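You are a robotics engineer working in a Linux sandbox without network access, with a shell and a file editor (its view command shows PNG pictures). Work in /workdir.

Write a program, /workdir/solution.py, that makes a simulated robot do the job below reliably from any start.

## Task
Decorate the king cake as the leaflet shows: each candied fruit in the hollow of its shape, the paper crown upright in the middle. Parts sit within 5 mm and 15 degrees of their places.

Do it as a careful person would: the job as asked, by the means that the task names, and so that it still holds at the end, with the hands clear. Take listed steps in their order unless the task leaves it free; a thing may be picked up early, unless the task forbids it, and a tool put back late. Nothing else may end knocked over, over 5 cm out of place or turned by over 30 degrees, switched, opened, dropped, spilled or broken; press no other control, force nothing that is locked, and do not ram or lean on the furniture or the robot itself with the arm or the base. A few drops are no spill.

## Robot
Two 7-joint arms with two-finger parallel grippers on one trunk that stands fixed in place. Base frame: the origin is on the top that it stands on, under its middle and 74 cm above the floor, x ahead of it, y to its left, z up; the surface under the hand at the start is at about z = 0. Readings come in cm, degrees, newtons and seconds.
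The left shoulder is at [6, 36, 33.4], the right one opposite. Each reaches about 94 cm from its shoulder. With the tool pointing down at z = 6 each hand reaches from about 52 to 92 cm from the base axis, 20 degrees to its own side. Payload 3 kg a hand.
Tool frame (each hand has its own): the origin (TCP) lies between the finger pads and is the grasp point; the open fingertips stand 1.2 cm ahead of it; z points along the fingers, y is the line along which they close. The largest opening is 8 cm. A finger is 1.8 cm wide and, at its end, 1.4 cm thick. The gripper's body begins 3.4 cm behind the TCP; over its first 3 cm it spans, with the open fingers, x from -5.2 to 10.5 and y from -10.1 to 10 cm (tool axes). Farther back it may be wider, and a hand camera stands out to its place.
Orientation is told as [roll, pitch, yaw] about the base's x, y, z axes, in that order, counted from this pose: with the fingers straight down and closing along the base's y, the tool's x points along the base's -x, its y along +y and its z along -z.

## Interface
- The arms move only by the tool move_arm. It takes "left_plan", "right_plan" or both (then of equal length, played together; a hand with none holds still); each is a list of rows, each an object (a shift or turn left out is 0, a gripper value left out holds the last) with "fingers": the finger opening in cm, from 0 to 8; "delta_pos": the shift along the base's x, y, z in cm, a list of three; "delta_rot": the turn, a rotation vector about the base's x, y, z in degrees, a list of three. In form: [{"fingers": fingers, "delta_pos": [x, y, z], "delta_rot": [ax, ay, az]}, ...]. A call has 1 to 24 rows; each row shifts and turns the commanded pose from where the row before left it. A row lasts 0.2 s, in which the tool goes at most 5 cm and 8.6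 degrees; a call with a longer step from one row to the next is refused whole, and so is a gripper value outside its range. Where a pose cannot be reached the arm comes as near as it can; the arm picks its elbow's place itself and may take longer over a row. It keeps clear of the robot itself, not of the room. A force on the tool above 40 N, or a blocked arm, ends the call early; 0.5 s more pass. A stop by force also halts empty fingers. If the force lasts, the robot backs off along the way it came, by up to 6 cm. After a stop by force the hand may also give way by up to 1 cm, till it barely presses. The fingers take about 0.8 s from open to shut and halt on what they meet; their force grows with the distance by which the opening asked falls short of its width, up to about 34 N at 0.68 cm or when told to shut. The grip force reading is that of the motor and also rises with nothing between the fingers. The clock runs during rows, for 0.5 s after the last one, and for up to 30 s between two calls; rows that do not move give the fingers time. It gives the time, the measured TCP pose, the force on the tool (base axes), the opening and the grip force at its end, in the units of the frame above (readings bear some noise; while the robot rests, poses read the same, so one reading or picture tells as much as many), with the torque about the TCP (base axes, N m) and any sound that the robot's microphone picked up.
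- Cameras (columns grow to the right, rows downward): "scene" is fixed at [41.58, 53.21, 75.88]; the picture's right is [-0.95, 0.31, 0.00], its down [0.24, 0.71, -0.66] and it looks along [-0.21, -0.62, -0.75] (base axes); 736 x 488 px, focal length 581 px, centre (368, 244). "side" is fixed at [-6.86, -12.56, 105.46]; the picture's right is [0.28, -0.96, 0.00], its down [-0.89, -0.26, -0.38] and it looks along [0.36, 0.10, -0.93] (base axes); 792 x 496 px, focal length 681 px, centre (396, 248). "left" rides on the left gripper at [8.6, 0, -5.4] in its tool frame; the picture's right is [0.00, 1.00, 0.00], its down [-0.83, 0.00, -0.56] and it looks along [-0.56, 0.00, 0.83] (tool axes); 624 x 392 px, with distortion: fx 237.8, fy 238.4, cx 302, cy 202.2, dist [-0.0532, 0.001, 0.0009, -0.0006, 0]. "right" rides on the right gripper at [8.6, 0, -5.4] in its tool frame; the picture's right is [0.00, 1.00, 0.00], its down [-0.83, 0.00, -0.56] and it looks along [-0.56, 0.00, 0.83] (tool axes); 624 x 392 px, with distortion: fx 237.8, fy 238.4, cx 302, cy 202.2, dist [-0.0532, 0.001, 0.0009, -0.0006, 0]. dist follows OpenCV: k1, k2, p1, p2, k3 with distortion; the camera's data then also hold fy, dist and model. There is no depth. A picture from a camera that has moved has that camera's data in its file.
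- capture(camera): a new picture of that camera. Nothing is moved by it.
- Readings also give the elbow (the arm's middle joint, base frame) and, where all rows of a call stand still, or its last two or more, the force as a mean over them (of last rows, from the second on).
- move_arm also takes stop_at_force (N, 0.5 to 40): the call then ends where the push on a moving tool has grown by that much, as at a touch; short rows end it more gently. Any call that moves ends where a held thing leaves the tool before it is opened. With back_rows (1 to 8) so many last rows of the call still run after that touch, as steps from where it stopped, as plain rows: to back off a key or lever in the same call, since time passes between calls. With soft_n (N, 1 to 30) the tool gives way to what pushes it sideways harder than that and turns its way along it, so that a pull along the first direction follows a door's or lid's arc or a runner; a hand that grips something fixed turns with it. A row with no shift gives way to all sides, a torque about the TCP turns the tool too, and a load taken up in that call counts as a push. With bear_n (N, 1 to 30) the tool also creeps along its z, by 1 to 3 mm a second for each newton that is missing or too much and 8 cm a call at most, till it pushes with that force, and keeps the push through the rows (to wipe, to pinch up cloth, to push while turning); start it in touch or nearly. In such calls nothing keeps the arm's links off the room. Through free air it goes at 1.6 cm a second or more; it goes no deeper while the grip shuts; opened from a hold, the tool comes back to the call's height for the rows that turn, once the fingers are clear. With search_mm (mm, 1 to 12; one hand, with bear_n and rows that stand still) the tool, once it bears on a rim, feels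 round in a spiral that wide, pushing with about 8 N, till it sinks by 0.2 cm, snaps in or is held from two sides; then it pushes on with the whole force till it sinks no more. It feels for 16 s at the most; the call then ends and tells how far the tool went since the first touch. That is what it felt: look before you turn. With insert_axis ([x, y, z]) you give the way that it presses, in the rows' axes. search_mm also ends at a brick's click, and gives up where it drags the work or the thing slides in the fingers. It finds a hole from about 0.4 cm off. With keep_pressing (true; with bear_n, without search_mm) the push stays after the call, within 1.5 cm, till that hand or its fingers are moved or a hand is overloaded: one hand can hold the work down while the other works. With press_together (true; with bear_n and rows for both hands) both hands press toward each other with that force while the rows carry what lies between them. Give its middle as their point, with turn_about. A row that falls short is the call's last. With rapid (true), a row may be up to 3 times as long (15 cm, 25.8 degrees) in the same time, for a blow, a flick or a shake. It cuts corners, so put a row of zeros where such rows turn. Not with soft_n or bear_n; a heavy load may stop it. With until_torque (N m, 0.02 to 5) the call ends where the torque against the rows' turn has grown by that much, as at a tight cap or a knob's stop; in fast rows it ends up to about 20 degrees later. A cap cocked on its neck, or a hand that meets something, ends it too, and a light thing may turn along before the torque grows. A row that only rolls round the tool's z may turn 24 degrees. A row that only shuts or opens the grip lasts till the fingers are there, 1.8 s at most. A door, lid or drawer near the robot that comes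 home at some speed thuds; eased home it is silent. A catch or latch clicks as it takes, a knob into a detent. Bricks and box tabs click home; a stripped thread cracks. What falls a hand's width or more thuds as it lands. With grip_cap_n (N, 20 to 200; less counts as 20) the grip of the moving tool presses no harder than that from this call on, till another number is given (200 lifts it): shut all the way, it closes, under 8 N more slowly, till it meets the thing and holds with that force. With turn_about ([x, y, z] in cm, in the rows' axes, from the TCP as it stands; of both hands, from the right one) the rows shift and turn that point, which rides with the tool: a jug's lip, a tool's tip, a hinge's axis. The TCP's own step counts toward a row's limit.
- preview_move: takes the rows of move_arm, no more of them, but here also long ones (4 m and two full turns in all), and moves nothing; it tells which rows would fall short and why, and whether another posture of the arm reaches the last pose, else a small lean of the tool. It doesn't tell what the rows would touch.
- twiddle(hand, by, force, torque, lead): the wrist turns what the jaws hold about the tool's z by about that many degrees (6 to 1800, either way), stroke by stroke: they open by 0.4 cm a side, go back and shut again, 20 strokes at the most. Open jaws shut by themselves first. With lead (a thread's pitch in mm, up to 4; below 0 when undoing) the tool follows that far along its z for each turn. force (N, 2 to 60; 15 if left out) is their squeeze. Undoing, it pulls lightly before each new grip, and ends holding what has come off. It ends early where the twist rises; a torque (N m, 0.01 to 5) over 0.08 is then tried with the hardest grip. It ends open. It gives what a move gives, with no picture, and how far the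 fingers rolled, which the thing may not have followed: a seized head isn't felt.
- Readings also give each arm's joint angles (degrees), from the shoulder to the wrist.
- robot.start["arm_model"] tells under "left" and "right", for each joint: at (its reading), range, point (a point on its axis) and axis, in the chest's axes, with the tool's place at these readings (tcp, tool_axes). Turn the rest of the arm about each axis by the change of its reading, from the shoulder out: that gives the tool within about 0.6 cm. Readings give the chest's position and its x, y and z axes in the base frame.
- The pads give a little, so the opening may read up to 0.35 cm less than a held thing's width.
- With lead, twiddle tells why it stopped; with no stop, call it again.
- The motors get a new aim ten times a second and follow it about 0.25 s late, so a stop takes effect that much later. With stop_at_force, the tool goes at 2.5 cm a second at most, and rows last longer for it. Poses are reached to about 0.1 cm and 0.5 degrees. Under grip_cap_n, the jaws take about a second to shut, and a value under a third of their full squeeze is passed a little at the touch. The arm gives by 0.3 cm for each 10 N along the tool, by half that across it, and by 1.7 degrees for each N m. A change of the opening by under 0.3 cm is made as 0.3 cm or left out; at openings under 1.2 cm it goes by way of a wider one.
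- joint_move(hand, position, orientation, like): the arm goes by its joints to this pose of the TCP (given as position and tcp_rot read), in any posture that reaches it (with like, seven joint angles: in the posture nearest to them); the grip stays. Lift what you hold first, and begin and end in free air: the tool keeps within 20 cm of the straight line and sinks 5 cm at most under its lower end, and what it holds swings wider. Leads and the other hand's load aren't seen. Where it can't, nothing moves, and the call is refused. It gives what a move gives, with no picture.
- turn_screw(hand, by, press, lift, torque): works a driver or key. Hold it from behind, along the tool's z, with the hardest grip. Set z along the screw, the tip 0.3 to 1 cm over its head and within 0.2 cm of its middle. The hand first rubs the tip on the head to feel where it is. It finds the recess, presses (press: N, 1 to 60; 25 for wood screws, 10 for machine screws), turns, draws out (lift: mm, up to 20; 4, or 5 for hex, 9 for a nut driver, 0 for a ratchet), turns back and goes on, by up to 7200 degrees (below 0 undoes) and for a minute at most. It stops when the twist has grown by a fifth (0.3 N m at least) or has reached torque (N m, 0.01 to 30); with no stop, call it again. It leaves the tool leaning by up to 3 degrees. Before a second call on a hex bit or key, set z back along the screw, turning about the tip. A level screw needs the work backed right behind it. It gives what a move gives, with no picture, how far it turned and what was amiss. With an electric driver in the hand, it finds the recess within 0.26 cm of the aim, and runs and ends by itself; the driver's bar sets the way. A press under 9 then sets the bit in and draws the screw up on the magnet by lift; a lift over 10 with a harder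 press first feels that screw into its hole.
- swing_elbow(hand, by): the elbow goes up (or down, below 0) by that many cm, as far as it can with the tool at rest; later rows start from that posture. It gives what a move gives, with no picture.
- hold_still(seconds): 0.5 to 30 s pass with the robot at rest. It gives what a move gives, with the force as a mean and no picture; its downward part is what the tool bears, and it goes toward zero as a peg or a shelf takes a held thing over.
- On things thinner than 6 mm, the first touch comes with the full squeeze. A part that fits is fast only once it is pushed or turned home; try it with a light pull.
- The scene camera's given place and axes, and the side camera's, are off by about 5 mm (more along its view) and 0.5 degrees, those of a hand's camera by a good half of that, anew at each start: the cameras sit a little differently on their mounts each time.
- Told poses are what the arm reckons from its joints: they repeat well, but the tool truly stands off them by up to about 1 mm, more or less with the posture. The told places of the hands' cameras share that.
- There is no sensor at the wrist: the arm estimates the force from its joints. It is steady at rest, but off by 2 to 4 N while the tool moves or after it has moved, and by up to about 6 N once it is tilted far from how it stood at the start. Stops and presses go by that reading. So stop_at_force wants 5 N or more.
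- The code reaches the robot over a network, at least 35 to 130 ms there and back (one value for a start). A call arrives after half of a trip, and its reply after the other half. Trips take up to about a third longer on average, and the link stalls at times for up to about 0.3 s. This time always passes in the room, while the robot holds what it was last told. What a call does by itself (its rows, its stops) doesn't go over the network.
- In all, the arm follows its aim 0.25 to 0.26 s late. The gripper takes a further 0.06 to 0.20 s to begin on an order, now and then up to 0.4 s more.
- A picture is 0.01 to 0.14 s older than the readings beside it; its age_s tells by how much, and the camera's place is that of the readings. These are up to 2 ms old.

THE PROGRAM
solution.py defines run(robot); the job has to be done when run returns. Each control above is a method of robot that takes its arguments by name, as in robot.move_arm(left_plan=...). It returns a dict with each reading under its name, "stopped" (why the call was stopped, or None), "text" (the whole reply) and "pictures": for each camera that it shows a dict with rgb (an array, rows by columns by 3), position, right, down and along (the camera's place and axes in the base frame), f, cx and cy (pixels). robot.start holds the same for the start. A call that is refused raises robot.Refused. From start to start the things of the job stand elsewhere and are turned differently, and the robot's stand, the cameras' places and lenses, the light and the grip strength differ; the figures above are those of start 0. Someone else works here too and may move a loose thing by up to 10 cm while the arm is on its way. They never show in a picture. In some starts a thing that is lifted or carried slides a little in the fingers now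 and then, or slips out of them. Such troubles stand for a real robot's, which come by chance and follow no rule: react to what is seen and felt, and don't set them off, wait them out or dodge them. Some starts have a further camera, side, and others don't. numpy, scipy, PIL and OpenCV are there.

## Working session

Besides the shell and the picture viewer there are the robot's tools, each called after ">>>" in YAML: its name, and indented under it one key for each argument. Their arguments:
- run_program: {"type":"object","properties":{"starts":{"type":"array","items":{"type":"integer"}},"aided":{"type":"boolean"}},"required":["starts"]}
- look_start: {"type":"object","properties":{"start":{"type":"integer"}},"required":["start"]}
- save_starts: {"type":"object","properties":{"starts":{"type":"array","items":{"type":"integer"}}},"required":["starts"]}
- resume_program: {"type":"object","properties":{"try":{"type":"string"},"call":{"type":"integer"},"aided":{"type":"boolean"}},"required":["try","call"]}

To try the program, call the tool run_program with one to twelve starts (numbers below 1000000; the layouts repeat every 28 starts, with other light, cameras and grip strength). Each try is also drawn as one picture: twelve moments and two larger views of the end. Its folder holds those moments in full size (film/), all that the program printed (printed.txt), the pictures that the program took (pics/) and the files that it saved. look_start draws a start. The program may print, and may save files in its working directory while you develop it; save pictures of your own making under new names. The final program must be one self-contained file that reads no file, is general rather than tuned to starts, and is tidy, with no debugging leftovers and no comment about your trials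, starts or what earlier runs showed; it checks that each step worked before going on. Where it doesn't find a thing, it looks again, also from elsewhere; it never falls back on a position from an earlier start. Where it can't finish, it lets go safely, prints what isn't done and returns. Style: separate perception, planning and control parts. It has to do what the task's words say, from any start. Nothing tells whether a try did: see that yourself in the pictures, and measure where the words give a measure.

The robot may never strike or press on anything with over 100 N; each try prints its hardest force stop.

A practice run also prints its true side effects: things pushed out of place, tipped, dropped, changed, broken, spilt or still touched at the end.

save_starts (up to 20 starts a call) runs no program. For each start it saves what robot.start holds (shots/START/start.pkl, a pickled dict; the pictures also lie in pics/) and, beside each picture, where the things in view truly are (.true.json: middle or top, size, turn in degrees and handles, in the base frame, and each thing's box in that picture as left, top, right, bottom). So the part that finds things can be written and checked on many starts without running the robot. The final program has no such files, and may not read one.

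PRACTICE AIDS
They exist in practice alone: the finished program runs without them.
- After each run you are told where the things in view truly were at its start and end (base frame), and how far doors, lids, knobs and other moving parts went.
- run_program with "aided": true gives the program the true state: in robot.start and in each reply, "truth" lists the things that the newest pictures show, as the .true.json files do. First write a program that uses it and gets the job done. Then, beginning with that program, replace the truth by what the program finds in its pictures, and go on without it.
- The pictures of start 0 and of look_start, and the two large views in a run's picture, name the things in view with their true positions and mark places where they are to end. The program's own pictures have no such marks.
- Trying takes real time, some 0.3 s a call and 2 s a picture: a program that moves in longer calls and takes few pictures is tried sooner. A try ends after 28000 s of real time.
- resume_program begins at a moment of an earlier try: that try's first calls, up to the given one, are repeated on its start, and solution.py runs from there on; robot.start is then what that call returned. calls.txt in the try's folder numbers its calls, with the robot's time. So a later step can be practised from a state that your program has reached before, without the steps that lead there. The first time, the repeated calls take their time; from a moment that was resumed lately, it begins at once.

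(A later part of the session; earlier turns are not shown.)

```bash
cd /workdir && ls && cat src/a_common.py && cat src/c_planning.py
```

```text
dev
pics
runs
shots
solution.py
src
start0
"""Decorate the king cake: twelve candied fruits into their hollows, then the paper crown.

Parts: the things of the job, perception, planning, control, and the job that joins them.
Lengths are in cm, forces in N, angles in radians unless a name says degrees.
"""
import itertools
from dataclasses import dataclass, field, replace

import cv2
import numpy as np
from scipy import ndimage
from scipy.optimize import least_squares
from scipy.spatial.transform import Rotation

# ======================================================================================
# The things of the job
# ======================================================================================

HANDS = ("left", "right")
UP = np.array([0.0, 0.0, 1.0])
TOOL_DOWN = np.diag([-1.0, 1.0, -1.0])
FINGERTIP = 1.2           # how far the fingertips stand ahead of the TCP
FINGER_HALF_WIDTH = 0.9


def turn_z(angle):
    return Rotation.from_euler("z", angle).as_matrix()


def turn_y(angle):
    return Rotation.from_euler("y", angle).as_matrix()


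def heading(angle):
    """The level unit vectors at the given angles."""
    angle = np.asarray(angle, float)
    return np.stack([np.cos(angle), np.sin(angle), np.zeros_like(angle)], -1)


def wrap(angle, period=2 * np.pi):
    return (angle + period / 2) % period - period / 2


def oval_layers(length, width, layers):
    """Points on a stack of ellipses, each given as (height, share of the full size)."""
    circle = heading(np.linspace(0, 2 * np.pi, 32, endpoint=False))
    return np.vstack([circle * [length / 2 * share, width / 2 * share, 0] + z * UP
                      for z, share in layers])


def bevelled_bar(length, width, height, bevel):
    half = np.array([length, width, height]) / 2
    corners = np.array(list(itertools.product((-1, 1), repeat=3)))
    faces = [corners * (half - bevel * (1 - axis)) for axis in np.eye(3)]
    return np.vstack(faces) + height / 2 * UP


def crown_points(radius, band, height, spikes):
    angles = np.linspace(0, 2 * np.pi, spikes, endpoint=False)
    return np.vstack([oval_layers(2 * radius, 2 * radius, [(0, 1), (band, 1)]),
                      heading(angles) * radius + height * UP])


@dataclass(frozen=True, eq=False)
class Kind:
    """A kind of part. Its frame lies in the middle of its foot, x along its length."""
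    name: str
    length: float
    width: float
    height: float
    grip_level: float      # height of the fingertips over its foot while it is held
    outline: np.ndarray    # points whose hull is its shape
    hollow: tuple = ()     # length, width and squareness of its hollow in the cake

    @property
    def is_round(self):
        return self.length == self.width


ORANGE = Kind("orange", 3.7, 2.0, 1.5, 0.4,
              oval_layers(3.7, 2.0, [(0, 0.7), (0.4, 1), (0.9, 0.95), (1.5, 0.55)]), (4.5, 2.55, 2.5))
STRIP = Kind("pumpkin strip", 3.7, 1.4, 1.4, 0.5,
             bevelled_bar(3.7, 1.4, 1.4, 0.2), (4.4, 2.0, 6.0))
FIG = Kind("fig", 2.8, 2.8, 2.8, 0.45,
           oval_layers(2.8, 2.8, [(0, 0.6), (0.4, 0.9), (0.9, 1), (1.4, 0.85), (2.8, 0.1)]), (3.35, 3.35, 2.0))
CHERRY = Kind("cherry", 2.2, 2.2, 1.9, 0.45,
              oval_layers(2.2, 2.2, [(0, 0.5), (0.4, 0.87), (0.9, 1), (1.45, 0.85), (1.9, 0.35)]), (2.75, 2.75, 2.0))
CROWN = Kind("paper crown", 5.6, 5.6, 4.0, 2.7, crown_points(2.8, 2.7, 4.0, 8))

LEAFLET_STEPS = (ORANGE, STRIP, FIG, CHERRY, CROWN)
HOLLOW_KINDS = (STRIP, FIG, ORANGE, CHERRY) * 3     # anticlockwise, evenly spaced
HOLLOW_RING = 8.4
HOLLOW_FLOOR = 4.8
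CAKE_TOP = 5.6
CAKE_HALF_WIDTH = 4.1
PLATE_RADIUS = 13.6
PLATE_TOP = 0.3
DISH_SIZE = (21.0, 16.0)
DISH_FLOOR = 0.4
DISH_RIM = 1.2
LEAFLET_WIDTH = 42.0
LEAFLET_HEIGHT = 26.5
LEAFLET_LEAN = np.radians(26.5)
LEAFLET_DEPTH = 19.5


@dataclass(eq=False)
class Part:
    """A fruit or the crown, or a place where one is to go."""
    kind: Kind
    foot: np.ndarray
    rot: np.ndarray

    @property
    def yaw(self):
        return np.arctan2(self.rot[1, 0], self.rot[0, 0])

    @property
    def middle(self):
        return self.foot + self.rot[:, 2] * self.kind.height / 2

    def points(self):
        return self.foot + self.kind.outline @ self.rot.T


@dataclass(eq=False)
class Flat:
    """The level pose of something that stands on the table."""
    xy: np.ndarray
    yaw: float

    def to_base(self, local):
        return np.asarray(local, float) @ turn_z(self.yaw).T + np.append(self.xy, 0)

    def to_local(self, points):
        return (np.asarray(points, float) - np.append(self.xy, 0)) @ turn_z(self.yaw)


def cake_seats(cake):
    """The twelve places of the fruits and, last, that of the crown."""
    angles = np.arange(len(HOLLOW_KINDS)) * 2 * np.pi / len(HOLLOW_KINDS)
    seats = [Part(kind, cake.to_base(heading(a) * HOLLOW_RING + HOLLOW_FLOOR * UP), turn_z(cake.yaw + a))
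             for kind, a in zip(HOLLOW_KINDS, angles)]
    return seats + [Part(CROWN, cake.to_base(PLATE_TOP * UP), turn_z(cake.yaw))]


@dataclass
class Scene:
    """What is known of the table and of all that stands on it."""
    cake: Flat = None
    dishes: list = field(default_factory=list)
    parts: list = field(default_factory=list)
    leaflet: Flat = None                          # the middle of its front edge; x leads behind it
    far_edge: float = np.inf                      # x of the wall ahead
    right_edge: float = -np.inf                   # y of the wall on the right
    clutter: list = field(default_factory=list)   # (Flat, length, width, height) of other things


# ======================================================================================
# Planning
# ======================================================================================

HOVER = 10.6            # TCP height from which things are approached and at which they are carried
LEAN_DEGREES = (0, 10, -10, 20, -20, 30, -30, 42, -42)
JOINT_MARGIN = np.radians(2.5)
TURN_LEVER = 20.0       # cm of shift that weigh as much as one radian of turn


def turns_between(rot_from, rot_to):
    """Rotation vectors that lead from one orientation to another."""
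    return Rotation.from_matrix(rot_to @ np.swapaxes(rot_from, -1, -2)).as_rotvec()


class Arm:
    """Kinematics and bulk of one arm. All methods take many postures at once."""

    def __init__(self, start, hand):
        model = start["arm_model"][hand]
        axes, origin = np.array(start["chest axes"]).T, np.array(start["chest position"])
        self.zero = np.radians(model["at"])
        self.low, self.high = np.radians(model["range"]).T
        self.points = np.array(model["point"]) @ axes.T + origin
        self.axes = np.array(model["axis"]) @ axes.T
        self.axes /= np.linalg.norm(self.axes, axis=1, keepdims=True)
        self.tcp = axes @ np.array(model["tcp"]) + origin
        self.tool = axes @ np.array(model["tool_axes"]).T
        self.cross = np.array([np.cross(np.eye(3), axis) for axis in self.axes])
        self.shoulder = self.points[1]
        self.sense = np.sign(self.axes[0, 2])

    def frames(self, q):
        """Joint points, joint axes, TCP and tool orientation."""
        change = (np.atleast_2d(q) - self.zero)[:, :, None, None]
        turns = np.eye(3) + np.sin(change) * self.cross + (1 - np.cos(change)) * (self.cross @ self.cross)
        rot, shift = np.tile(np.eye(3), (len(change), 1, 1)), 0.0
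        points, axes = [], []
        for joint, point in enumerate(self.points):
            points.append(rot @ point + shift)
            axes.append(rot @ self.axes[joint])
            rot = rot @ turns[:, joint]
            shift = points[-1] - rot @ point
        return np.stack(points, 1), np.stack(axes, 1), rot @ self.tcp + shift, rot @ self.tool

    def solve(self, q, position, rot, rounds=25):
        """Postures near q that reach the poses by the least joint motion, and which of them do."""
        q = np.atleast_2d(q).copy()
        position = np.broadcast_to(position, (len(q), 3))
        rot = np.broadcast_to(rot, (len(q), 3, 3))
        low, high = self.low + JOINT_MARGIN, self.high - JOINT_MARGIN
        busy = np.arange(len(q))
        for _ in range(rounds):
            points, axes, tcp, tool = self.frames(q[busy])
            error = np.hstack([position[busy] - tcp, TURN_LEVER * turns_between(tool, rot[busy])])
            off = np.linalg.norm(error, axis=1) > 0.03
            busy, points, axes, tcp, error = busy[off], points[off], axes[off], tcp[off], error[off]
            if not len(busy):
                break
            effect = np.concatenate([np.cross(axes, tcp[:, None] - points), TURN_LEVER * axes], 2)
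            step = self._least_step(effect, error)
            stuck = ((q[busy] <= low) & (step < 0)) | ((q[busy] >= high) & (step > 0))
            step = self._least_step(effect * ~stuck[:, :, None], error)
            step *= np.minimum(1, 0.5 / np.abs(step).max(1, keepdims=True).clip(1e-9))
            q[busy] = np.clip(q[busy] + step, low, high)
        reached = np.ones(len(q), bool)
        reached[busy] = False
        return q, reached

    @staticmethod
    def _least_step(effect, error):
        normal = effect.transpose(0, 2, 1) @ effect + 0.5 * np.eye(6)
        return (effect @ np.linalg.solve(normal, error[:, :, None]))[:, :, 0]

    def seeds(self, position, rot):
        """Rough elbow-up postures for each pose, with the elbow swung by different amounts."""
        offset = position - 15 * rot[:, :, 2] - self.shoulder
        bearing = np.arctan2(offset[:, 1], offset[:, 0])
        stretch = np.hypot(offset[:, 0], offset[:, 1])
        seeds = []
        for swing in np.radians([0, 35, -35, 75, -75]):
            q = np.zeros((len(position), 7))
            q[:, 0], q[:, 2] = self.sense * bearing - swing, swing
            q[:, 1] = np.radians(np.interp(stretch, [25, 45, 80], [-35, -5, 60]))
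            q[:, 3] = np.radians(np.interp(stretch, [25, 55, 80], [165, 130, 50]))
            q[:, 5] = np.pi - q[:, 1] - q[:, 3]
            _, axes, _, tool = self.frames(q)
            roll = np.arctan2(np.sum(np.cross(tool[:, :, 1], rot[:, :, 1]) * axes[:, 6], 1),
                              np.sum(tool[:, :, 1] * rot[:, :, 1], 1))
            middle = (self.low[6] + self.high[6]) / 2
            q[:, 6] = middle + wrap(roll - middle)
            seeds.append(np.clip(q, self.low + JOINT_MARGIN, self.high - JOINT_MARGIN))
        return np.stack(seeds, 1)

    def strain(self, q):
        """A cost that grows near the joints' ends and with a twisted upper arm or forearm."""
        room = np.degrees(np.minimum(q - self.low, self.high - q))
        return (np.clip(1 - room / 14, 0, None) ** 2).sum(1) * 3 + 0.4 * q[:, 2] ** 2 + 0.3 * q[:, 4] ** 2

    def balls(self, q):
        """Centres and radii of balls that cover the moving links, and the tool's pose."""
        points, axes, tcp, tool = self.frames(q)
        shoulder, upper, elbow, wrist = points[:, 1], points[:, 2], points[:, 3], points[:, 5]
        along = axes[:, 4] * np.sign(np.sum(axes[:, 4] * (wrist - elbow), 1, keepdims=True))
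        fore, side, back = wrist - 38.4 * along, axes[:, 5], -tool[:, :, 2]
        balls = [(shoulder + 7 * axes[:, 1], 6.2), (shoulder - 7 * axes[:, 1], 6.2),
                 (0.55 * shoulder + 0.45 * upper, 6.5), (0.25 * shoulder + 0.75 * upper, 6.5),
                 (elbow + 5.5 * axes[:, 3], 6.2), (elbow - 5.5 * axes[:, 3], 6.2), (elbow, 6.5),
                 (fore + 7 * along, 6.5), (fore + 14 * along, 6.2), (fore + 20 * along + 3 * side, 5.5),
                 (fore + 26 * along + 8 * side, 4.0), (fore + 32 * along + 8.5 * side, 4.5),
                 (wrist + 7.5 * side, 5.6), (wrist, 5.4),
                 (tcp + 25 * back, 5.0), (tcp + 19.5 * back, 5.0), (tcp + 14 * back, 4.7),
                 (tcp + 13 * back - 6 * tool[:, :, 0], 2.8)]
        return np.stack([b[0] for b in balls], 1), np.array([b[1] for b in balls]), tcp, tool


UPPER_BALLS = 7    # the first balls of an arm: shoulder, upper arm and elbow


def hand_points(opening):
    """Points on the fingers, the gripper's body and its camera, in the tool frame."""
    inner = opening / 2
    fingers = [(x, sign * (inner + y), z)
               for z, thick in ((FINGERTIP, 1.4), (0.0, 1.7), (-1.6, 2.1))
               for y in (0, thick) for x in (-FINGER_HALF_WIDTH, 0, FINGER_HALF_WIDTH) for sign in (-1, 1)]
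    underside = [(x, y, -3.4) for x in (-1.9, 0, 1.9) for y in np.linspace(-10.1, 10.1, 13)]
    flanks = [(x, y, z) for x, z in ((-3.2, -5.5), (3.0, -5.5), (-3.4, -9.5), (3.2, -9.5))
              for y in np.linspace(-10.1, 10.1, 5)]
    camera = [(x, y, z) for x, z in ((6.8, -6.2), (8.6, -4.8), (10.5, -3.6), (12.0, -5.8), (8.5, -8.5))
              for y in (-2.3, 0, 2.3)]
    return np.array(fingers + underside + flanks + camera)


@dataclass
class Solid:
    """A box with rounded edges; with ring > 0, that box swept round its z axis."""
    centre: np.ndarray
    half: np.ndarray
    rounding: float = 0.0
    rot: np.ndarray = field(default_factory=lambda: np.eye(3))
    ring: float = 0.0
    roomy: float = 1.0      # a gap this wide counts as ample

    def distance(self, points):
        local = (points - self.centre) @ self.rot
        if self.ring:
            local[..., 0] = np.hypot(local[..., 0], local[..., 1]) - self.ring
            local[..., 1] = 0
        over = np.abs(local) - self.half
        outside = np.maximum(over, 0)
        deepest = np.maximum(np.maximum(over[..., 0], over[..., 1]), over[..., 2])
        return np.sqrt(np.einsum("...i,...i", outside, outside)) + np.minimum(deepest, 0) - self.rounding


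def gaps(solids, points, radii=0.0):
    """For each set of balls, its least gap to the solids, in units of an ample gap (3 at most)."""
    middle = points.mean(1)
    spread = (np.linalg.norm(points - middle[:, None], axis=2) + radii).max(1)
    least = np.full(len(points), 3.0)
    for solid in solids:
        near = solid.distance(middle) - spread < 3 * solid.roomy
        if near.any():
            gap = (solid.distance(points[near]) - radii).min(1) / solid.roomy
            least[near] = np.minimum(least[near], gap)
    return least


def post(start, end, radius, roomy):
    start, end = np.array(start, float), np.array(end, float)
    rot = Rotation.align_vectors([end - start], [UP])[0].as_matrix()
    return Solid((start + end) / 2, UP * np.linalg.norm(end - start) / 2, radius, rot, roomy=roomy)


def block(flat, centre, half, rounding, roomy):
    return Solid(flat.to_base(centre), np.array(half, float), rounding, turn_z(flat.yaw), roomy=roomy)


def part_solid(part):
    kind = part.kind
    if kind.is_round:
        return Solid(part.middle, np.array([kind.width / 4, 0, kind.height / 2]) - [0.4, 0, 0.4], 0.55,
                     part.rot, ring=kind.width / 4, roomy=0.6)
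    half = np.array([kind.length, kind.width, kind.height]) / 2
    return Solid(part.middle, half - 0.3, 0.45, part.rot, roomy=0.6)


def room_solids(scene):
    """The walls, the leaflet, other things and the robot's middle post, each with a safety gap."""
    wide = 500.0
    solids = [Solid(np.array([-28 - wide, 0, 0]), np.full(3, wide), roomy=3),
              Solid(np.array([0, 0, 10.5]), np.array([8.0, 2.7, 2.7]), 0.8, roomy=2),
              Solid(np.array([0, 0, 4.0]), np.array([2.5, 0, 4.0]), 0.8, ring=2.5, roomy=2),
              post((0, 0, 12), (-22, 0, 90), 4.0, 2)]
    if np.isfinite(scene.far_edge):
        solids.append(Solid(np.array([scene.far_edge + wide, 0, 0]), np.full(3, wide), 1.0, roomy=3))
    if np.isfinite(scene.right_edge):
        solids.append(Solid(np.array([0, scene.right_edge - wide, 0]), np.full(3, wide), 1.0, roomy=3))
    if scene.leaflet:
        slope = LEAFLET_HEIGHT / np.cos(LEAFLET_LEAN)
        lean = turn_y(LEAFLET_LEAN)
        solids.append(Solid(scene.leaflet.to_base(lean @ [1.5, 0, slope / 2]),
                            np.array([1.5, LEAFLET_WIDTH / 2, slope / 2]), 1.2,
                            turn_z(scene.leaflet.yaw) @ lean, roomy=2))
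        solids.append(block(scene.leaflet, (LEAFLET_DEPTH - 5, 0, 9), (5, LEAFLET_WIDTH / 2, 9), 1.2, 2))
    solids += [block(flat, (0, 0, height / 2), (length / 2, width / 2, height / 2), 1.0, 2)
               for flat, length, width, height in scene.clutter]
    return solids


def table_solids(scene):
    """The table, the dishes and the cake: things that the fingers work close to."""
    solids = [Solid(np.array([0, 0, -500.0]), np.full(3, 500.0), 0.1, roomy=0.15)]
    long, short = DISH_SIZE[0] / 2, DISH_SIZE[1] / 2
    for dish in scene.dishes:
        solids.append(block(dish, (0, 0, 0), (long, short, DISH_FLOOR), 0.1, 0.15))
        for side in (-1, 1):
            solids.append(block(dish, (side * (long - 0.5), 0, 0), (0.4, short, DISH_RIM - 0.1), 0.25, 0.4))
            solids.append(block(dish, (0, side * (short - 0.5), 0), (long, 0.4, DISH_RIM - 0.1), 0.25, 0.4))
    if scene.cake:
        centre, rounding = np.append(scene.cake.xy, 0), 2.75
        solids.append(Solid(centre, np.array([CAKE_HALF_WIDTH + 0.05, 0, CAKE_TOP + 0.1]) - [rounding, 0, rounding],
                            rounding, ring=HOLLOW_RING, roomy=0.3))
        solids.append(Solid(centre, np.array([PLATE_RADIUS / 2, 0, PLATE_TOP]), 0.1,
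                            ring=PLATE_RADIUS / 2, roomy=0.15))
    return solids


def base_solids(arm):
    x, y, top = arm.shoulder
    return [post((x, y, 0), (x, y, 7), 8.6, 1.5), post((x, y, 10), (x, y, top), 7.0, 1.5),
            Solid(np.array([x - 7, y, 3]), np.array([8.5, 9.0, 4.0]), 1.0, roomy=1.5)]


@dataclass(frozen=True)
class Hold:
    """How a hand holds a part: across it or by its ends, the tool leaning about the closing line."""
    hand: str
    lean_degrees: float
    by_ends: bool = False

    def span(self, kind):
        return kind.length if self.by_ends else kind.width

    def cost(self):
        return (abs(self.lean_degrees) / 14) ** 1.5 + 5.0 * self.by_ends

    def tool_in_part(self, kind):
        """The TCP and the tool's orientation in the part's frame."""
        lean = np.radians(self.lean_degrees)
        rot = turn_y(lean) @ TOOL_DOWN
        level = kind.grip_level - 0.25 * abs(np.sin(lean))
        low_corner = rot @ [-FINGER_HALF_WIDTH * np.sign(lean), 0, FINGERTIP]
        tcp = np.array([-(rot @ [-1.1 * np.sin(lean), 0, FINGERTIP])[0] * 1.0, 0, level - low_corner[2]])
        about = turn_z(np.pi / 2 * self.by_ends)
        return about @ tcp, about @ rot


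@dataclass
class Reach:
    """A pose of the tool at a part or a place, and the posture in which it hovers over it."""
    hold: Hold
    position: np.ndarray
    rot: np.ndarray
    posture: np.ndarray
    cost: float


def approach_opening(span):
    return min(span + 1.3, 8.0)


def release_opening(kind, span):
    return span + (0.3 if kind is CROWN else 0.6)


class Planner:
    """Finds holds, postures and routes that keep clear of everything in the scene."""

    def __init__(self, start, scene):
        self.scene = scene
        self.arms = {hand: Arm(start, hand) for hand in HANDS}

    # ---- clearance -------------------------------------------------------------------

    def surroundings(self, without=None):
        parts = [part_solid(part) for part in self.scene.parts if part is not without]
        bases = [solid for arm in self.arms.values() for solid in base_solids(arm)]
        return room_solids(self.scene) + table_solids(self.scene) + parts + bases

    def arm_solids(self, hand, posture):
        centres, radii, tcp, tool = self.arms[hand].balls(posture)
        solids = [Solid(centre, np.zeros(3), radius + 2.0, roomy=2) for centre, radius in zip(centres[0], radii)]
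        return solids + [Solid(tcp[0] + tool[0] @ [4, 0, -4.5], np.array([7.5, 10, 5.5]), 3.0, tool[0], roomy=2)]

    @staticmethod
    def hand_gaps(solids, position, rot, points):
        return gaps(solids, position[:, None] + points @ rot.transpose(0, 2, 1))

    def arm_gaps(self, hand, q, other, points=None, without=None):
        """Least gap of the links, and of the given tool points, with the other arm at rest."""
        centres, radii, tcp, tool = self.arms[hand].balls(q)
        rival = self.arm_solids(other_hand(hand), other) if other is not None else []
        solids = self.surroundings(without) + rival
        least = np.minimum(gaps(room_solids(self.scene) + rival, centres[:, :UPPER_BALLS], radii[:UPPER_BALLS]),
                           gaps(solids, centres[:, UPPER_BALLS:], radii[UPPER_BALLS:]))
        return least if points is None else np.minimum(least, self.hand_gaps(solids, tcp, tool, points))

    # ---- postures --------------------------------------------------------------------

    def postures(self, hand, position, rot, other, rise=None):
        """The best posture and its cost for each pose; with rise, that at so much over the pose."""
        arm = self.arms[hand]
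        seeds = arm.seeds(position, rot)
        owner = np.repeat(np.arange(len(position)), seeds.shape[1])
        q, fine = arm.solve(seeds.reshape(-1, 7), position[owner], rot[owner])
        q, owner = q[fine], owner[fine]
        cost = np.zeros(len(q))
        for share in (0.0,) if rise is None else (0.0, 0.5, 1.0):
            if share and len(q):
                q, fine = arm.solve(q, position[owner] + share * rise[owner, None] * UP, rot[owner], 8)
                q, owner, cost = q[fine], owner[fine], cost[fine]
            if len(q):
                cost = np.maximum(cost, arm.strain(q) + gap_cost(self.arm_gaps(hand, q, other)))
        best, best_cost = np.zeros((len(position), 7)), np.full(len(position), np.inf)
        for index in np.argsort(-cost):
            best[owner[index]], best_cost[owner[index]] = q[index], cost[index]
        return best, best_cost

    def reaches(self, target, holds, other, placing, without=None):
        """All clear ways for one hand to take the target, or to set a part down on it, cheapest first."""
        kind, solids = target.kind, self.surroundings(without or target)
        spins = np.arange(0, 360, 22.5 if kind.is_round else 180)
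        if kind is CROWN and not placing:
            spins = spins[::2]
        found = []
        for by_ends in (False, True):
            options = [(hold, spin) for hold in holds if hold.by_ends == by_ends for spin in spins]
            if not options:
                continue
            frames = target.rot @ turn_z(np.radians([spin for _, spin in options]))
            local = [hold.tool_in_part(kind) for hold, _ in options]
            position = target.foot + np.einsum("nij,nj->ni", frames, [tcp for tcp, _ in local])
            rot = frames @ np.array([tool for _, tool in local])
            span = options[0][0].span(kind)
            points = hand_points(release_opening(kind, span) if placing else approach_opening(span))
            if placing:
                position, cost = self.lowest_clear(solids, position, rot, points, kind)
            else:
                cost = gap_cost(self.hand_gaps(solids, position, rot, points))
            rise = np.maximum(hover_level(kind) - position[:, 2], 3.5)
            for share in (0.5, 1.0):
                raised = position + share * rise[:, None] * UP
                cost = np.maximum(cost, gap_cost(self.hand_gaps(solids, raised, rot, points)))
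            clear = np.flatnonzero(np.isfinite(cost))
            if len(clear):
                q, strain = self.postures(holds[0].hand, position[clear], rot[clear], other, rise[clear])
                found += [Reach(options[i][0], position[i], rot[i], posture, cost[i] + extra)
                          for i, posture, extra in zip(clear, q, strain) if np.isfinite(extra)]
        return sorted(found, key=lambda reach: reach.cost)

    def lowest_clear(self, solids, position, rot, points, kind):
        """Raises each pose till the fingers clear the cake; the part falls the rest of the way."""
        position, cost = position + 0.05 * UP, np.full(len(position), np.inf)
        for fall in np.arange(0.05, 1.3 if kind is CROWN else 1.0, 0.05):
            stuck = np.flatnonzero(np.isinf(cost))
            if not len(stuck):
                break
            clear = self.hand_gaps(solids, position[stuck], rot[stuck], points) > 0.2
            cost[stuck[clear]] = 3 * fall ** 2
            position[stuck[~clear], 2] += 0.05
        return position, cost

    # ---- routes ----------------------------------------------------------------------

    def route(self, hand, start, goal, other, points):
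        """Postures to pass, the goal last, so that straight joint moves keep clear; None if there are none."""
        arm = self.arms[hand]
        ends = np.array([start, goal])
        needed = min(1.0, self.arm_gaps(hand, ends, other, points).min() - 0.1)
        _, _, tcp, tool = arm.frames(ends)

        def is_clear(stops):
            legs = list(zip([start] + stops, stops))
            q = np.vstack([np.linspace(a, b, int(np.abs(b - a).max() / 0.04) + 3) for a, b in legs])
            return all(self.runs_straight(arm, a, b) for a, b in legs) and \
                self.arm_gaps(hand, q, other, points).min() >= needed

        def detours():
            yield []
            _, _, mid_tcp, mid_tool = arm.frames(ends.mean(0))
            outward = heading(np.arctan2(*(mid_tcp[0] - arm.shoulder)[1::-1]))
            for lift, out in itertools.product((0, 3, 7, 14, 24), (0, -6, 6, -14, 14)):
                q, fine = arm.solve(ends.mean(0), mid_tcp + lift * UP + out * outward, mid_tool)
                if fine[0] and (lift or out):
                    yield [q[0]]
            for lift in (5, 12, 22):
                q, fine = arm.solve(ends, tcp + lift * UP, tool)
                if fine.all():
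                    yield from ([q[0]], [q[1]], [q[0], q[1]], [q[0], q.mean(0), q[1]])
            chance = np.random.default_rng(0)
            for _ in range(150):
                via = np.linspace(start, goal, 4)[1:3] + chance.normal(0, 0.3, 7) + chance.normal(0, 0.15, (2, 7))
                yield list(np.clip(via, arm.low + 2 * JOINT_MARGIN, arm.high - 2 * JOINT_MARGIN))

        return next((stops + [goal] for stops in detours() if is_clear(stops + [goal])), None)

    @staticmethod
    def runs_straight(arm, start, goal):
        """Whether the TCP stays near the straight line and does not sag, as a joint move demands."""
        tcp = arm.frames(np.linspace(start, goal, 12))[2]
        line = np.linspace(tcp[0], tcp[-1], 12)
        return np.linalg.norm(tcp - line, axis=1).max() < 15 and tcp[:, 2].min() > tcp[[0, -1], 2].min() - 3

    def resting_posture(self, hand):
        """A raised posture on the hand's own side, out of the other arm's way."""
        arm, side = self.arms[hand], 1 if hand == "left" else -1
        options = list(itertools.product(np.radians(np.arange(-10, 91, 10)), (36, 44), (0, 0.5, -0.5)))
        position = np.array([arm.shoulder * [1, 1, 0] + heading(side * a) * r + 32 * UP for a, r, _ in options])
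        rot = turn_z([side * a + roll * np.pi for a, _, roll in options]) @ TOOL_DOWN
        q, cost = self.postures(hand, position, rot, None)
        cost += gap_cost(self.hand_gaps(self.surroundings(), position, rot, hand_points(8.0)) - 0.5)
        away = side * (position[:, 1] - self.scene.cake.xy[1])
        return q[np.argmin(cost - 0.15 * np.minimum(away, 52))]


def other_hand(hand):
    return HANDS[1 - HANDS.index(hand)]


def hover_level(kind):
    return HOVER + (2.2 if kind is CROWN else 0.0)


def gap_cost(gap):
    return np.where(gap > 0, 3 * np.clip(1 - gap / 1.5, 0, None) ** 2, np.inf)
```

```bash
cd /workdir && for f in dev/lib.py dev/truth.py dev/feas.py dev/cam.py dev/top.py dev/tile.py dev/xp.py; do echo "#### $f"; cat $f; done; ls runs; cat solution.py | head -80
```

```text
#### dev/lib.py
import types,glob,sys
def load(files=None):
    S=types.ModuleType('S'); sys.modules['S']=S
    for f in sorted(glob.glob('/workdir/src/*.py')):
        exec(compile(open(f).read(),f,'exec'),S.__dict__)
    return S
#### dev/truth.py
import pickle, json, glob
CAKE={3:(33.7,2),4:(33.7,2),6:(33.7,7),8:(33.7,2),10:(33.7,2),11:(33.7,-38),13:(33.7,-18),14:(33.7,2),15:(33.7,2),19:(28.7,7),21:(33.7,-48),23:(28.7,-3),26:(33.7,2),27:(33.7,2)}
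def things(s):
    th={}
    for f in glob.glob(f'/workdir/shots/{s}/pics/*.true.json'):
        for t in json.load(open(f))['things']: th[(t['name'],tuple(t['centre']))]=t
    return list(th.values())
def start(s): return pickle.load(open(f'/workdir/shots/{s}/start.pkl','rb'))
def true_scene(S,th,cake=None):
    np=S.np; K={'candied orange':S.ORANGE,'candied cherry':S.CHERRY,'candied fig':S.FIG,'candied pumpkin strip':S.STRIP,'paper crown':S.CROWN}
    sc=S.Scene()
    for t in th:
        c=np.array(t['centre'],float); y=np.radians(t['yaw'])
        if t['name'] in K: sc.parts.append(S.Part(K[t['name']],np.array([c[0],c[1],t['foot_top_z'][0]]),S.turn_z(y)))
        if t['name']=='king cake': sc.cake=S.Flat(c[:2],y+np.pi/2)
        if t['name']=='fruit dish': sc.dishes.append(S.Flat(c[:2],y+np.pi/2))
    if sc.cake is None: sc.cake=S.Flat(np.array(cake,float),0.)
    for t in th:
        c=np.array(t['centre'],float); y=np.radians(t['yaw'])+np.pi/2
        if t['name']=='leaflet' and abs(c[1]-sc.cake.xy[1])<20: sc.leaflet=S.Flat(c[:2]-9.65*S.heading(y)[:2],y)
    if sc.leaflet is None: sc.leaflet=S.Flat(sc.cake.xy+[18,2],0.)
    sc.far_edge=sc.cake.xy[0]+39; sc.right_edge=sc.cake.xy[1]-60
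    sc.clutter=[(S.Flat(sc.cake.xy+[-2,58],0.),18,13,9),(S.Flat(sc.cake.xy+[23,76],0.),20,42,27)]
    return sc
#### dev/feas.py
import sys,time,itertools; sys.path.insert(0,'dev')
import lib,truth,numpy as np
S=lib.load(); np.set_printoptions(precision=1,suppress=True,linewidth=200)
for s in map(int,sys.argv[1:]):
    t0=time.time(); sc=truth.true_scene(S,truth.things(s),truth.CAKE.get(s)); P=S.Planner(truth.start(s),sc)
    rest={h:P.resting_posture(h) for h in S.HANDS}; seats=S.cake_seats(sc.cake); out=[]
    def table(t,placing):
        d={}
        for h in S.HANDS:
            holds=[S.Hold(h,l,e) for l in S.LEAN_DEGREES for e in ((False,) if t.kind.is_round else (False,True))]
            for r in P.reaches(t,holds,rest[S.other_hand(h)],placing): d.setdefault(r.hold,r)
        return d
    for k in S.LEAFLET_STEPS:
        ps=[p for p in sc.parts if p.kind is k]; ss=[p for p in seats if p.kind is k]
        A=[table(p,False) for p in ps]; B=[table(p,True) for p in ss]
        def pair(a,b): return min([(h.cost()+a[h].cost+b[h].cost,h) for h in a if h in b] or [(99,None)],key=lambda x:x[0])
        perm=min(itertools.permutations(range(len(ss))),key=lambda pm:sum(pair(A[i],B[j])[0] for i,j in enumerate(pm)))
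        for i,j in enumerate(perm):
            c,h=pair(A[i],B[j])
            if h:
                rt=P.route(h.hand,A[i][h].posture,B[j][h].posture,rest[S.other_hand(h.hand)],S.hand_points(k.width))
                out.append(f"{h.hand[0]}{h.lean_degrees:+d}{'E' if h.by_ends else ''}:{c:.0f}"+('' if rt and len(rt)==1 else '/%s'%(len(rt) if rt else 'X')))
            else: out.append(f'NONE({len(A[i])},{len(B[j])})')
            ps[i].foot=ss[j].foot; ps[i].rot=ss[j].rot
        out.append('|')
    print(s,' '.join(out),'%.0fs'%(time.time()-t0),flush=True)
#### dev/cam.py
import numpy as np, cv2, json
def load(path):
    d=json.load(open(path[:-4]+'.json')); d['rgb']=cv2.imread(path)[:,:,::-1].copy(); return d
def proj(c,P):
    P=np.asarray(P,float); d=P-np.array(c['position'])
    z=d@np.array(c['along']); x=d@np.array(c['right'])/z; y=d@np.array(c['down'])/z
    if 'dist' in c:
        k1,k2,p1,p2,k3=c['dist']; r2=x*x+y*y; f=1+k1*r2+k2*r2*r2+k3*r2**3
        x,y=x*f+2*p1*x*y+p2*(r2+2*x*x), y*f+p1*(r2+2*y*y)+2*p2*x*y
    return np.stack([c['cx']+c['f']*x,c['cy']+c.get('fy',c['f'])*y],-1)
def rect(c,cx,cy,z,half,ppc):
    n=int(2*half*ppc); g=(np.arange(n)+0.5)/ppc-half
    X,Y=np.meshgrid(cx-g,cy-g,indexing='ij')
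    uv=proj(c,np.stack([X,Y,np.full_like(X,z)],-1)).astype(np.float32)
    return cv2.remap(c['rgb'],uv[...,0],uv[...,1],cv2.INTER_CUBIC)
def rays(c,uv):
    K=np.array([[c['f'],0,c['cx']],[0,c.get('fy',c['f']),c['cy']],[0,0,1.]])
    n=cv2.undistortPointsIter(np.array(uv,float).reshape(-1,1,2),K,np.array(c.get('dist',[0]*5),float),None,None,(3,40,1e-9)).reshape(-1,2)
    return n[:,:1]*np.array(c['right'])+n[:,1:]*np.array(c['down'])+np.array(c['along'])
def onz(c,uv,z):
    r=rays(c,uv); p=np.array(c['position']); return p+r*((z-p[2])/r[:,2:])
#### dev/top.py
import sys,pickle; sys.path.insert(0,'dev')
from cam import *
def top(c,z=0,x0=-45,x1=85,y0=-125,y1=105,ppc=4):
    X,Y=np.meshgrid(x1-(np.arange((x1-x0)*ppc)+.5)/ppc,y1-(np.arange((y1-y0)*ppc)+.5)/ppc,indexing='ij')
    P=np.stack([X,Y,np.full_like(X,z)],-1); d=P-np.array(c['position']); al=d@np.array(c['along'])
    uv=proj(c,P).astype(np.float32); uv[(al<0.45*np.linalg.norm(d,axis=-1))]=-9
    im=cv2.remap(c['rgb'],uv[...,0],uv[...,1],cv2.INTER_LINEAR)
    for x in range(-40,81,20): cv2.line(im,(0,(x1-x)*ppc),(12,(x1-x)*ppc),(0,255,255),1); cv2.putText(im,str(x),(14,(x1-x)*ppc+4),0,0.4,(0,255,255),1)
    for y in range(-120,101,20):
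        cv2.putText(im,str(y),((y1-y)*ppc-8,12),0,0.4,(0,255,255),1)
        for x in range(-40,81,20): cv2.circle(im,((y1-y)*ppc,(x1-x)*ppc),2,(0,255,255),-1)
    return im
if __name__=='__main__':
    ims=[]
    for a in sys.argv[1:]:
        s,c=a.split(':'); im=top(pickle.load(open(f'shots/{s}/start.pkl','rb'))['pictures'][c]); cv2.putText(im,a,(40,50),0,0.8,(255,255,0),2); ims.append(im)
    cv2.imwrite('dev/t.png',np.vstack([np.hstack(ims[i:i+2]) for i in range(0,len(ims),2)])[:,:,::-1])
#### dev/tile.py
import sys,cv2,numpy as np
out=sys.argv[1]; cols=int(sys.argv[2]); sc=float(sys.argv[3])
ims=[cv2.imread(f) for f in sys.argv[4:]]
h,w=ims[0].shape[:2]; w=int(w*sc); h=int(h*sc)
r=[]
for f,i in zip(sys.argv[4:],ims):
    i=cv2.resize(i,(w,h),interpolation=cv2.INTER_CUBIC if sc>1 else cv2.INTER_AREA); cv2.putText(i,f.split('/')[-1][:-4],(5,18),0,0.55,(0,255,255),2); r.append(i)
while len(r)%cols: r.append(r[0]*0)
cv2.imwrite(out,np.vstack([np.hstack(r[i:i+cols]) for i in range(0,len(r),cols)]))
#### dev/xp.py
import numpy as np, pickle, time
from scipy.spatial.transform import Rotation as Rot
R0=np.array([[-1,0,0],[0,1,0],[0,0,-1.]])
def rpy2R(rpy): return Rot.from_euler('xyz',rpy,degrees=True).as_matrix()@R0
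def ori(yaw,tilt=0):
    return Rot.from_euler('z',yaw,degrees=True).as_matrix()@Rot.from_euler('y',tilt,degrees=True).as_matrix()@R0
class X:
    def __init__(s,robot):
        s.r=robot; s.last=robot.start; s.log=[]
    def pose(s,h): return np.array(s.last[h+'_position'],float), rpy2R(s.last[h+'_tcp_rot'])
    def rows(s,h,p,R=None,step=4.5,fingers=None,rstep=8):
        p0,Ra=s.pose(h); R=Ra if R is None else R
        d=np.array(p,float)-p0; rv=Rot.from_matrix(R@Ra.T).as_rotvec(degrees=True)
        n=int(max(1,np.ceil(np.linalg.norm(d)/step),np.ceil(np.linalg.norm(rv)/rstep)))
        row={'delta_pos':list(d/n),'delta_rot':list(rv/n)}
        if fingers is not None: row['fingers']=fingers
        return [dict(row) for _ in range(n)]
    def go(s,h,p,R=None,step=4.5,fingers=None,**kw):
        rows=s.rows(h,p,R,step,fingers)
        while rows:
            s.last=s.r.move_arm(**{h+'_plan':rows[:24]},**kw); rows=rows[24:]
            if s.last['stopped']: print('STOP',s.last['stopped']); break
        s.show(h); return s.last
    def grip(s,h,w,n=1,**kw):
        s.last=s.r.move_arm(**{h+'_plan':[{'fingers':w}]*n},**kw); s.show(h); return s.last
    def show(s,h):
        l=s.last; print(h,l['time_s'],l[h+'_position'],l[h+'_tcp_rot'],'F',l[h+'_ft_force'],'open',l[h+'_opening'],l[h+'_grip_force'],'q',l[h+'_joint angles'],l['stopped'], list(l.get('pictures',{})))
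    def cap(s,c,tag=''):
        r=s.r.capture(camera=c); s.log.append((tag,c,r,dict((k,v) for k,v in s.last.items() if k!='pictures'))); return r
    def save(s,name='log.pkl'): pickle.dump(s.log,open(name,'wb'))
003_start0
004_start0
005_start1
005_start12
005_start17
006_start21
007_start0
008_start0
import sys; sys.path.insert(0,'/workdir/dev')
from xp import *
def run(robot):
    x=X(robot); h='left'; C=np.array([33.7,-8.])
    x.go(h,[38,-5,25]); x.go(h,[*C,12],fingers=0.3)
    def touch(p,yaw,w,z0,z1):
        x.go(h,[*p,9],ori(yaw),fingers=w); x.go(h,[*p,z0],step=1)
        f0=x.last[h+'_ft_force']; z=z0; out=[]
        while z>z1:
            z-=0.2; x.last=robot.move_arm(left_plan=[{'delta_pos':[0,0,-0.2]}]); f=x.last[h+'_ft_force']; out.append((x.last[h+'_position'][2],f[2]))
            if f[2]-f0[2]>6: break
        print('TOUCH',np.round(p,1),yaw,w,out[-6:]); x.go(h,[*p,9],step=2)
    touch(C,0,1.0,2.6,0.8)
    for w in (5.6,6.0,6.6,7.4): touch(C,0,w,6.6,1.8)
    touch(C,15,6.0,6.6,1.8); touch(C,-40,6.0,6.6,1.8)
    for a,w in ((0,1.4),(60,2.0),(30,2.8),(-30,2.2)):
        touch(C+8.4*np.array([np.cos(np.radians(a)),np.sin(np.radians(a))]),a,w+0.6,7.4,6.0)
    touch(C+[8.4,0],-90,4.3,7.4,5.6)
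```

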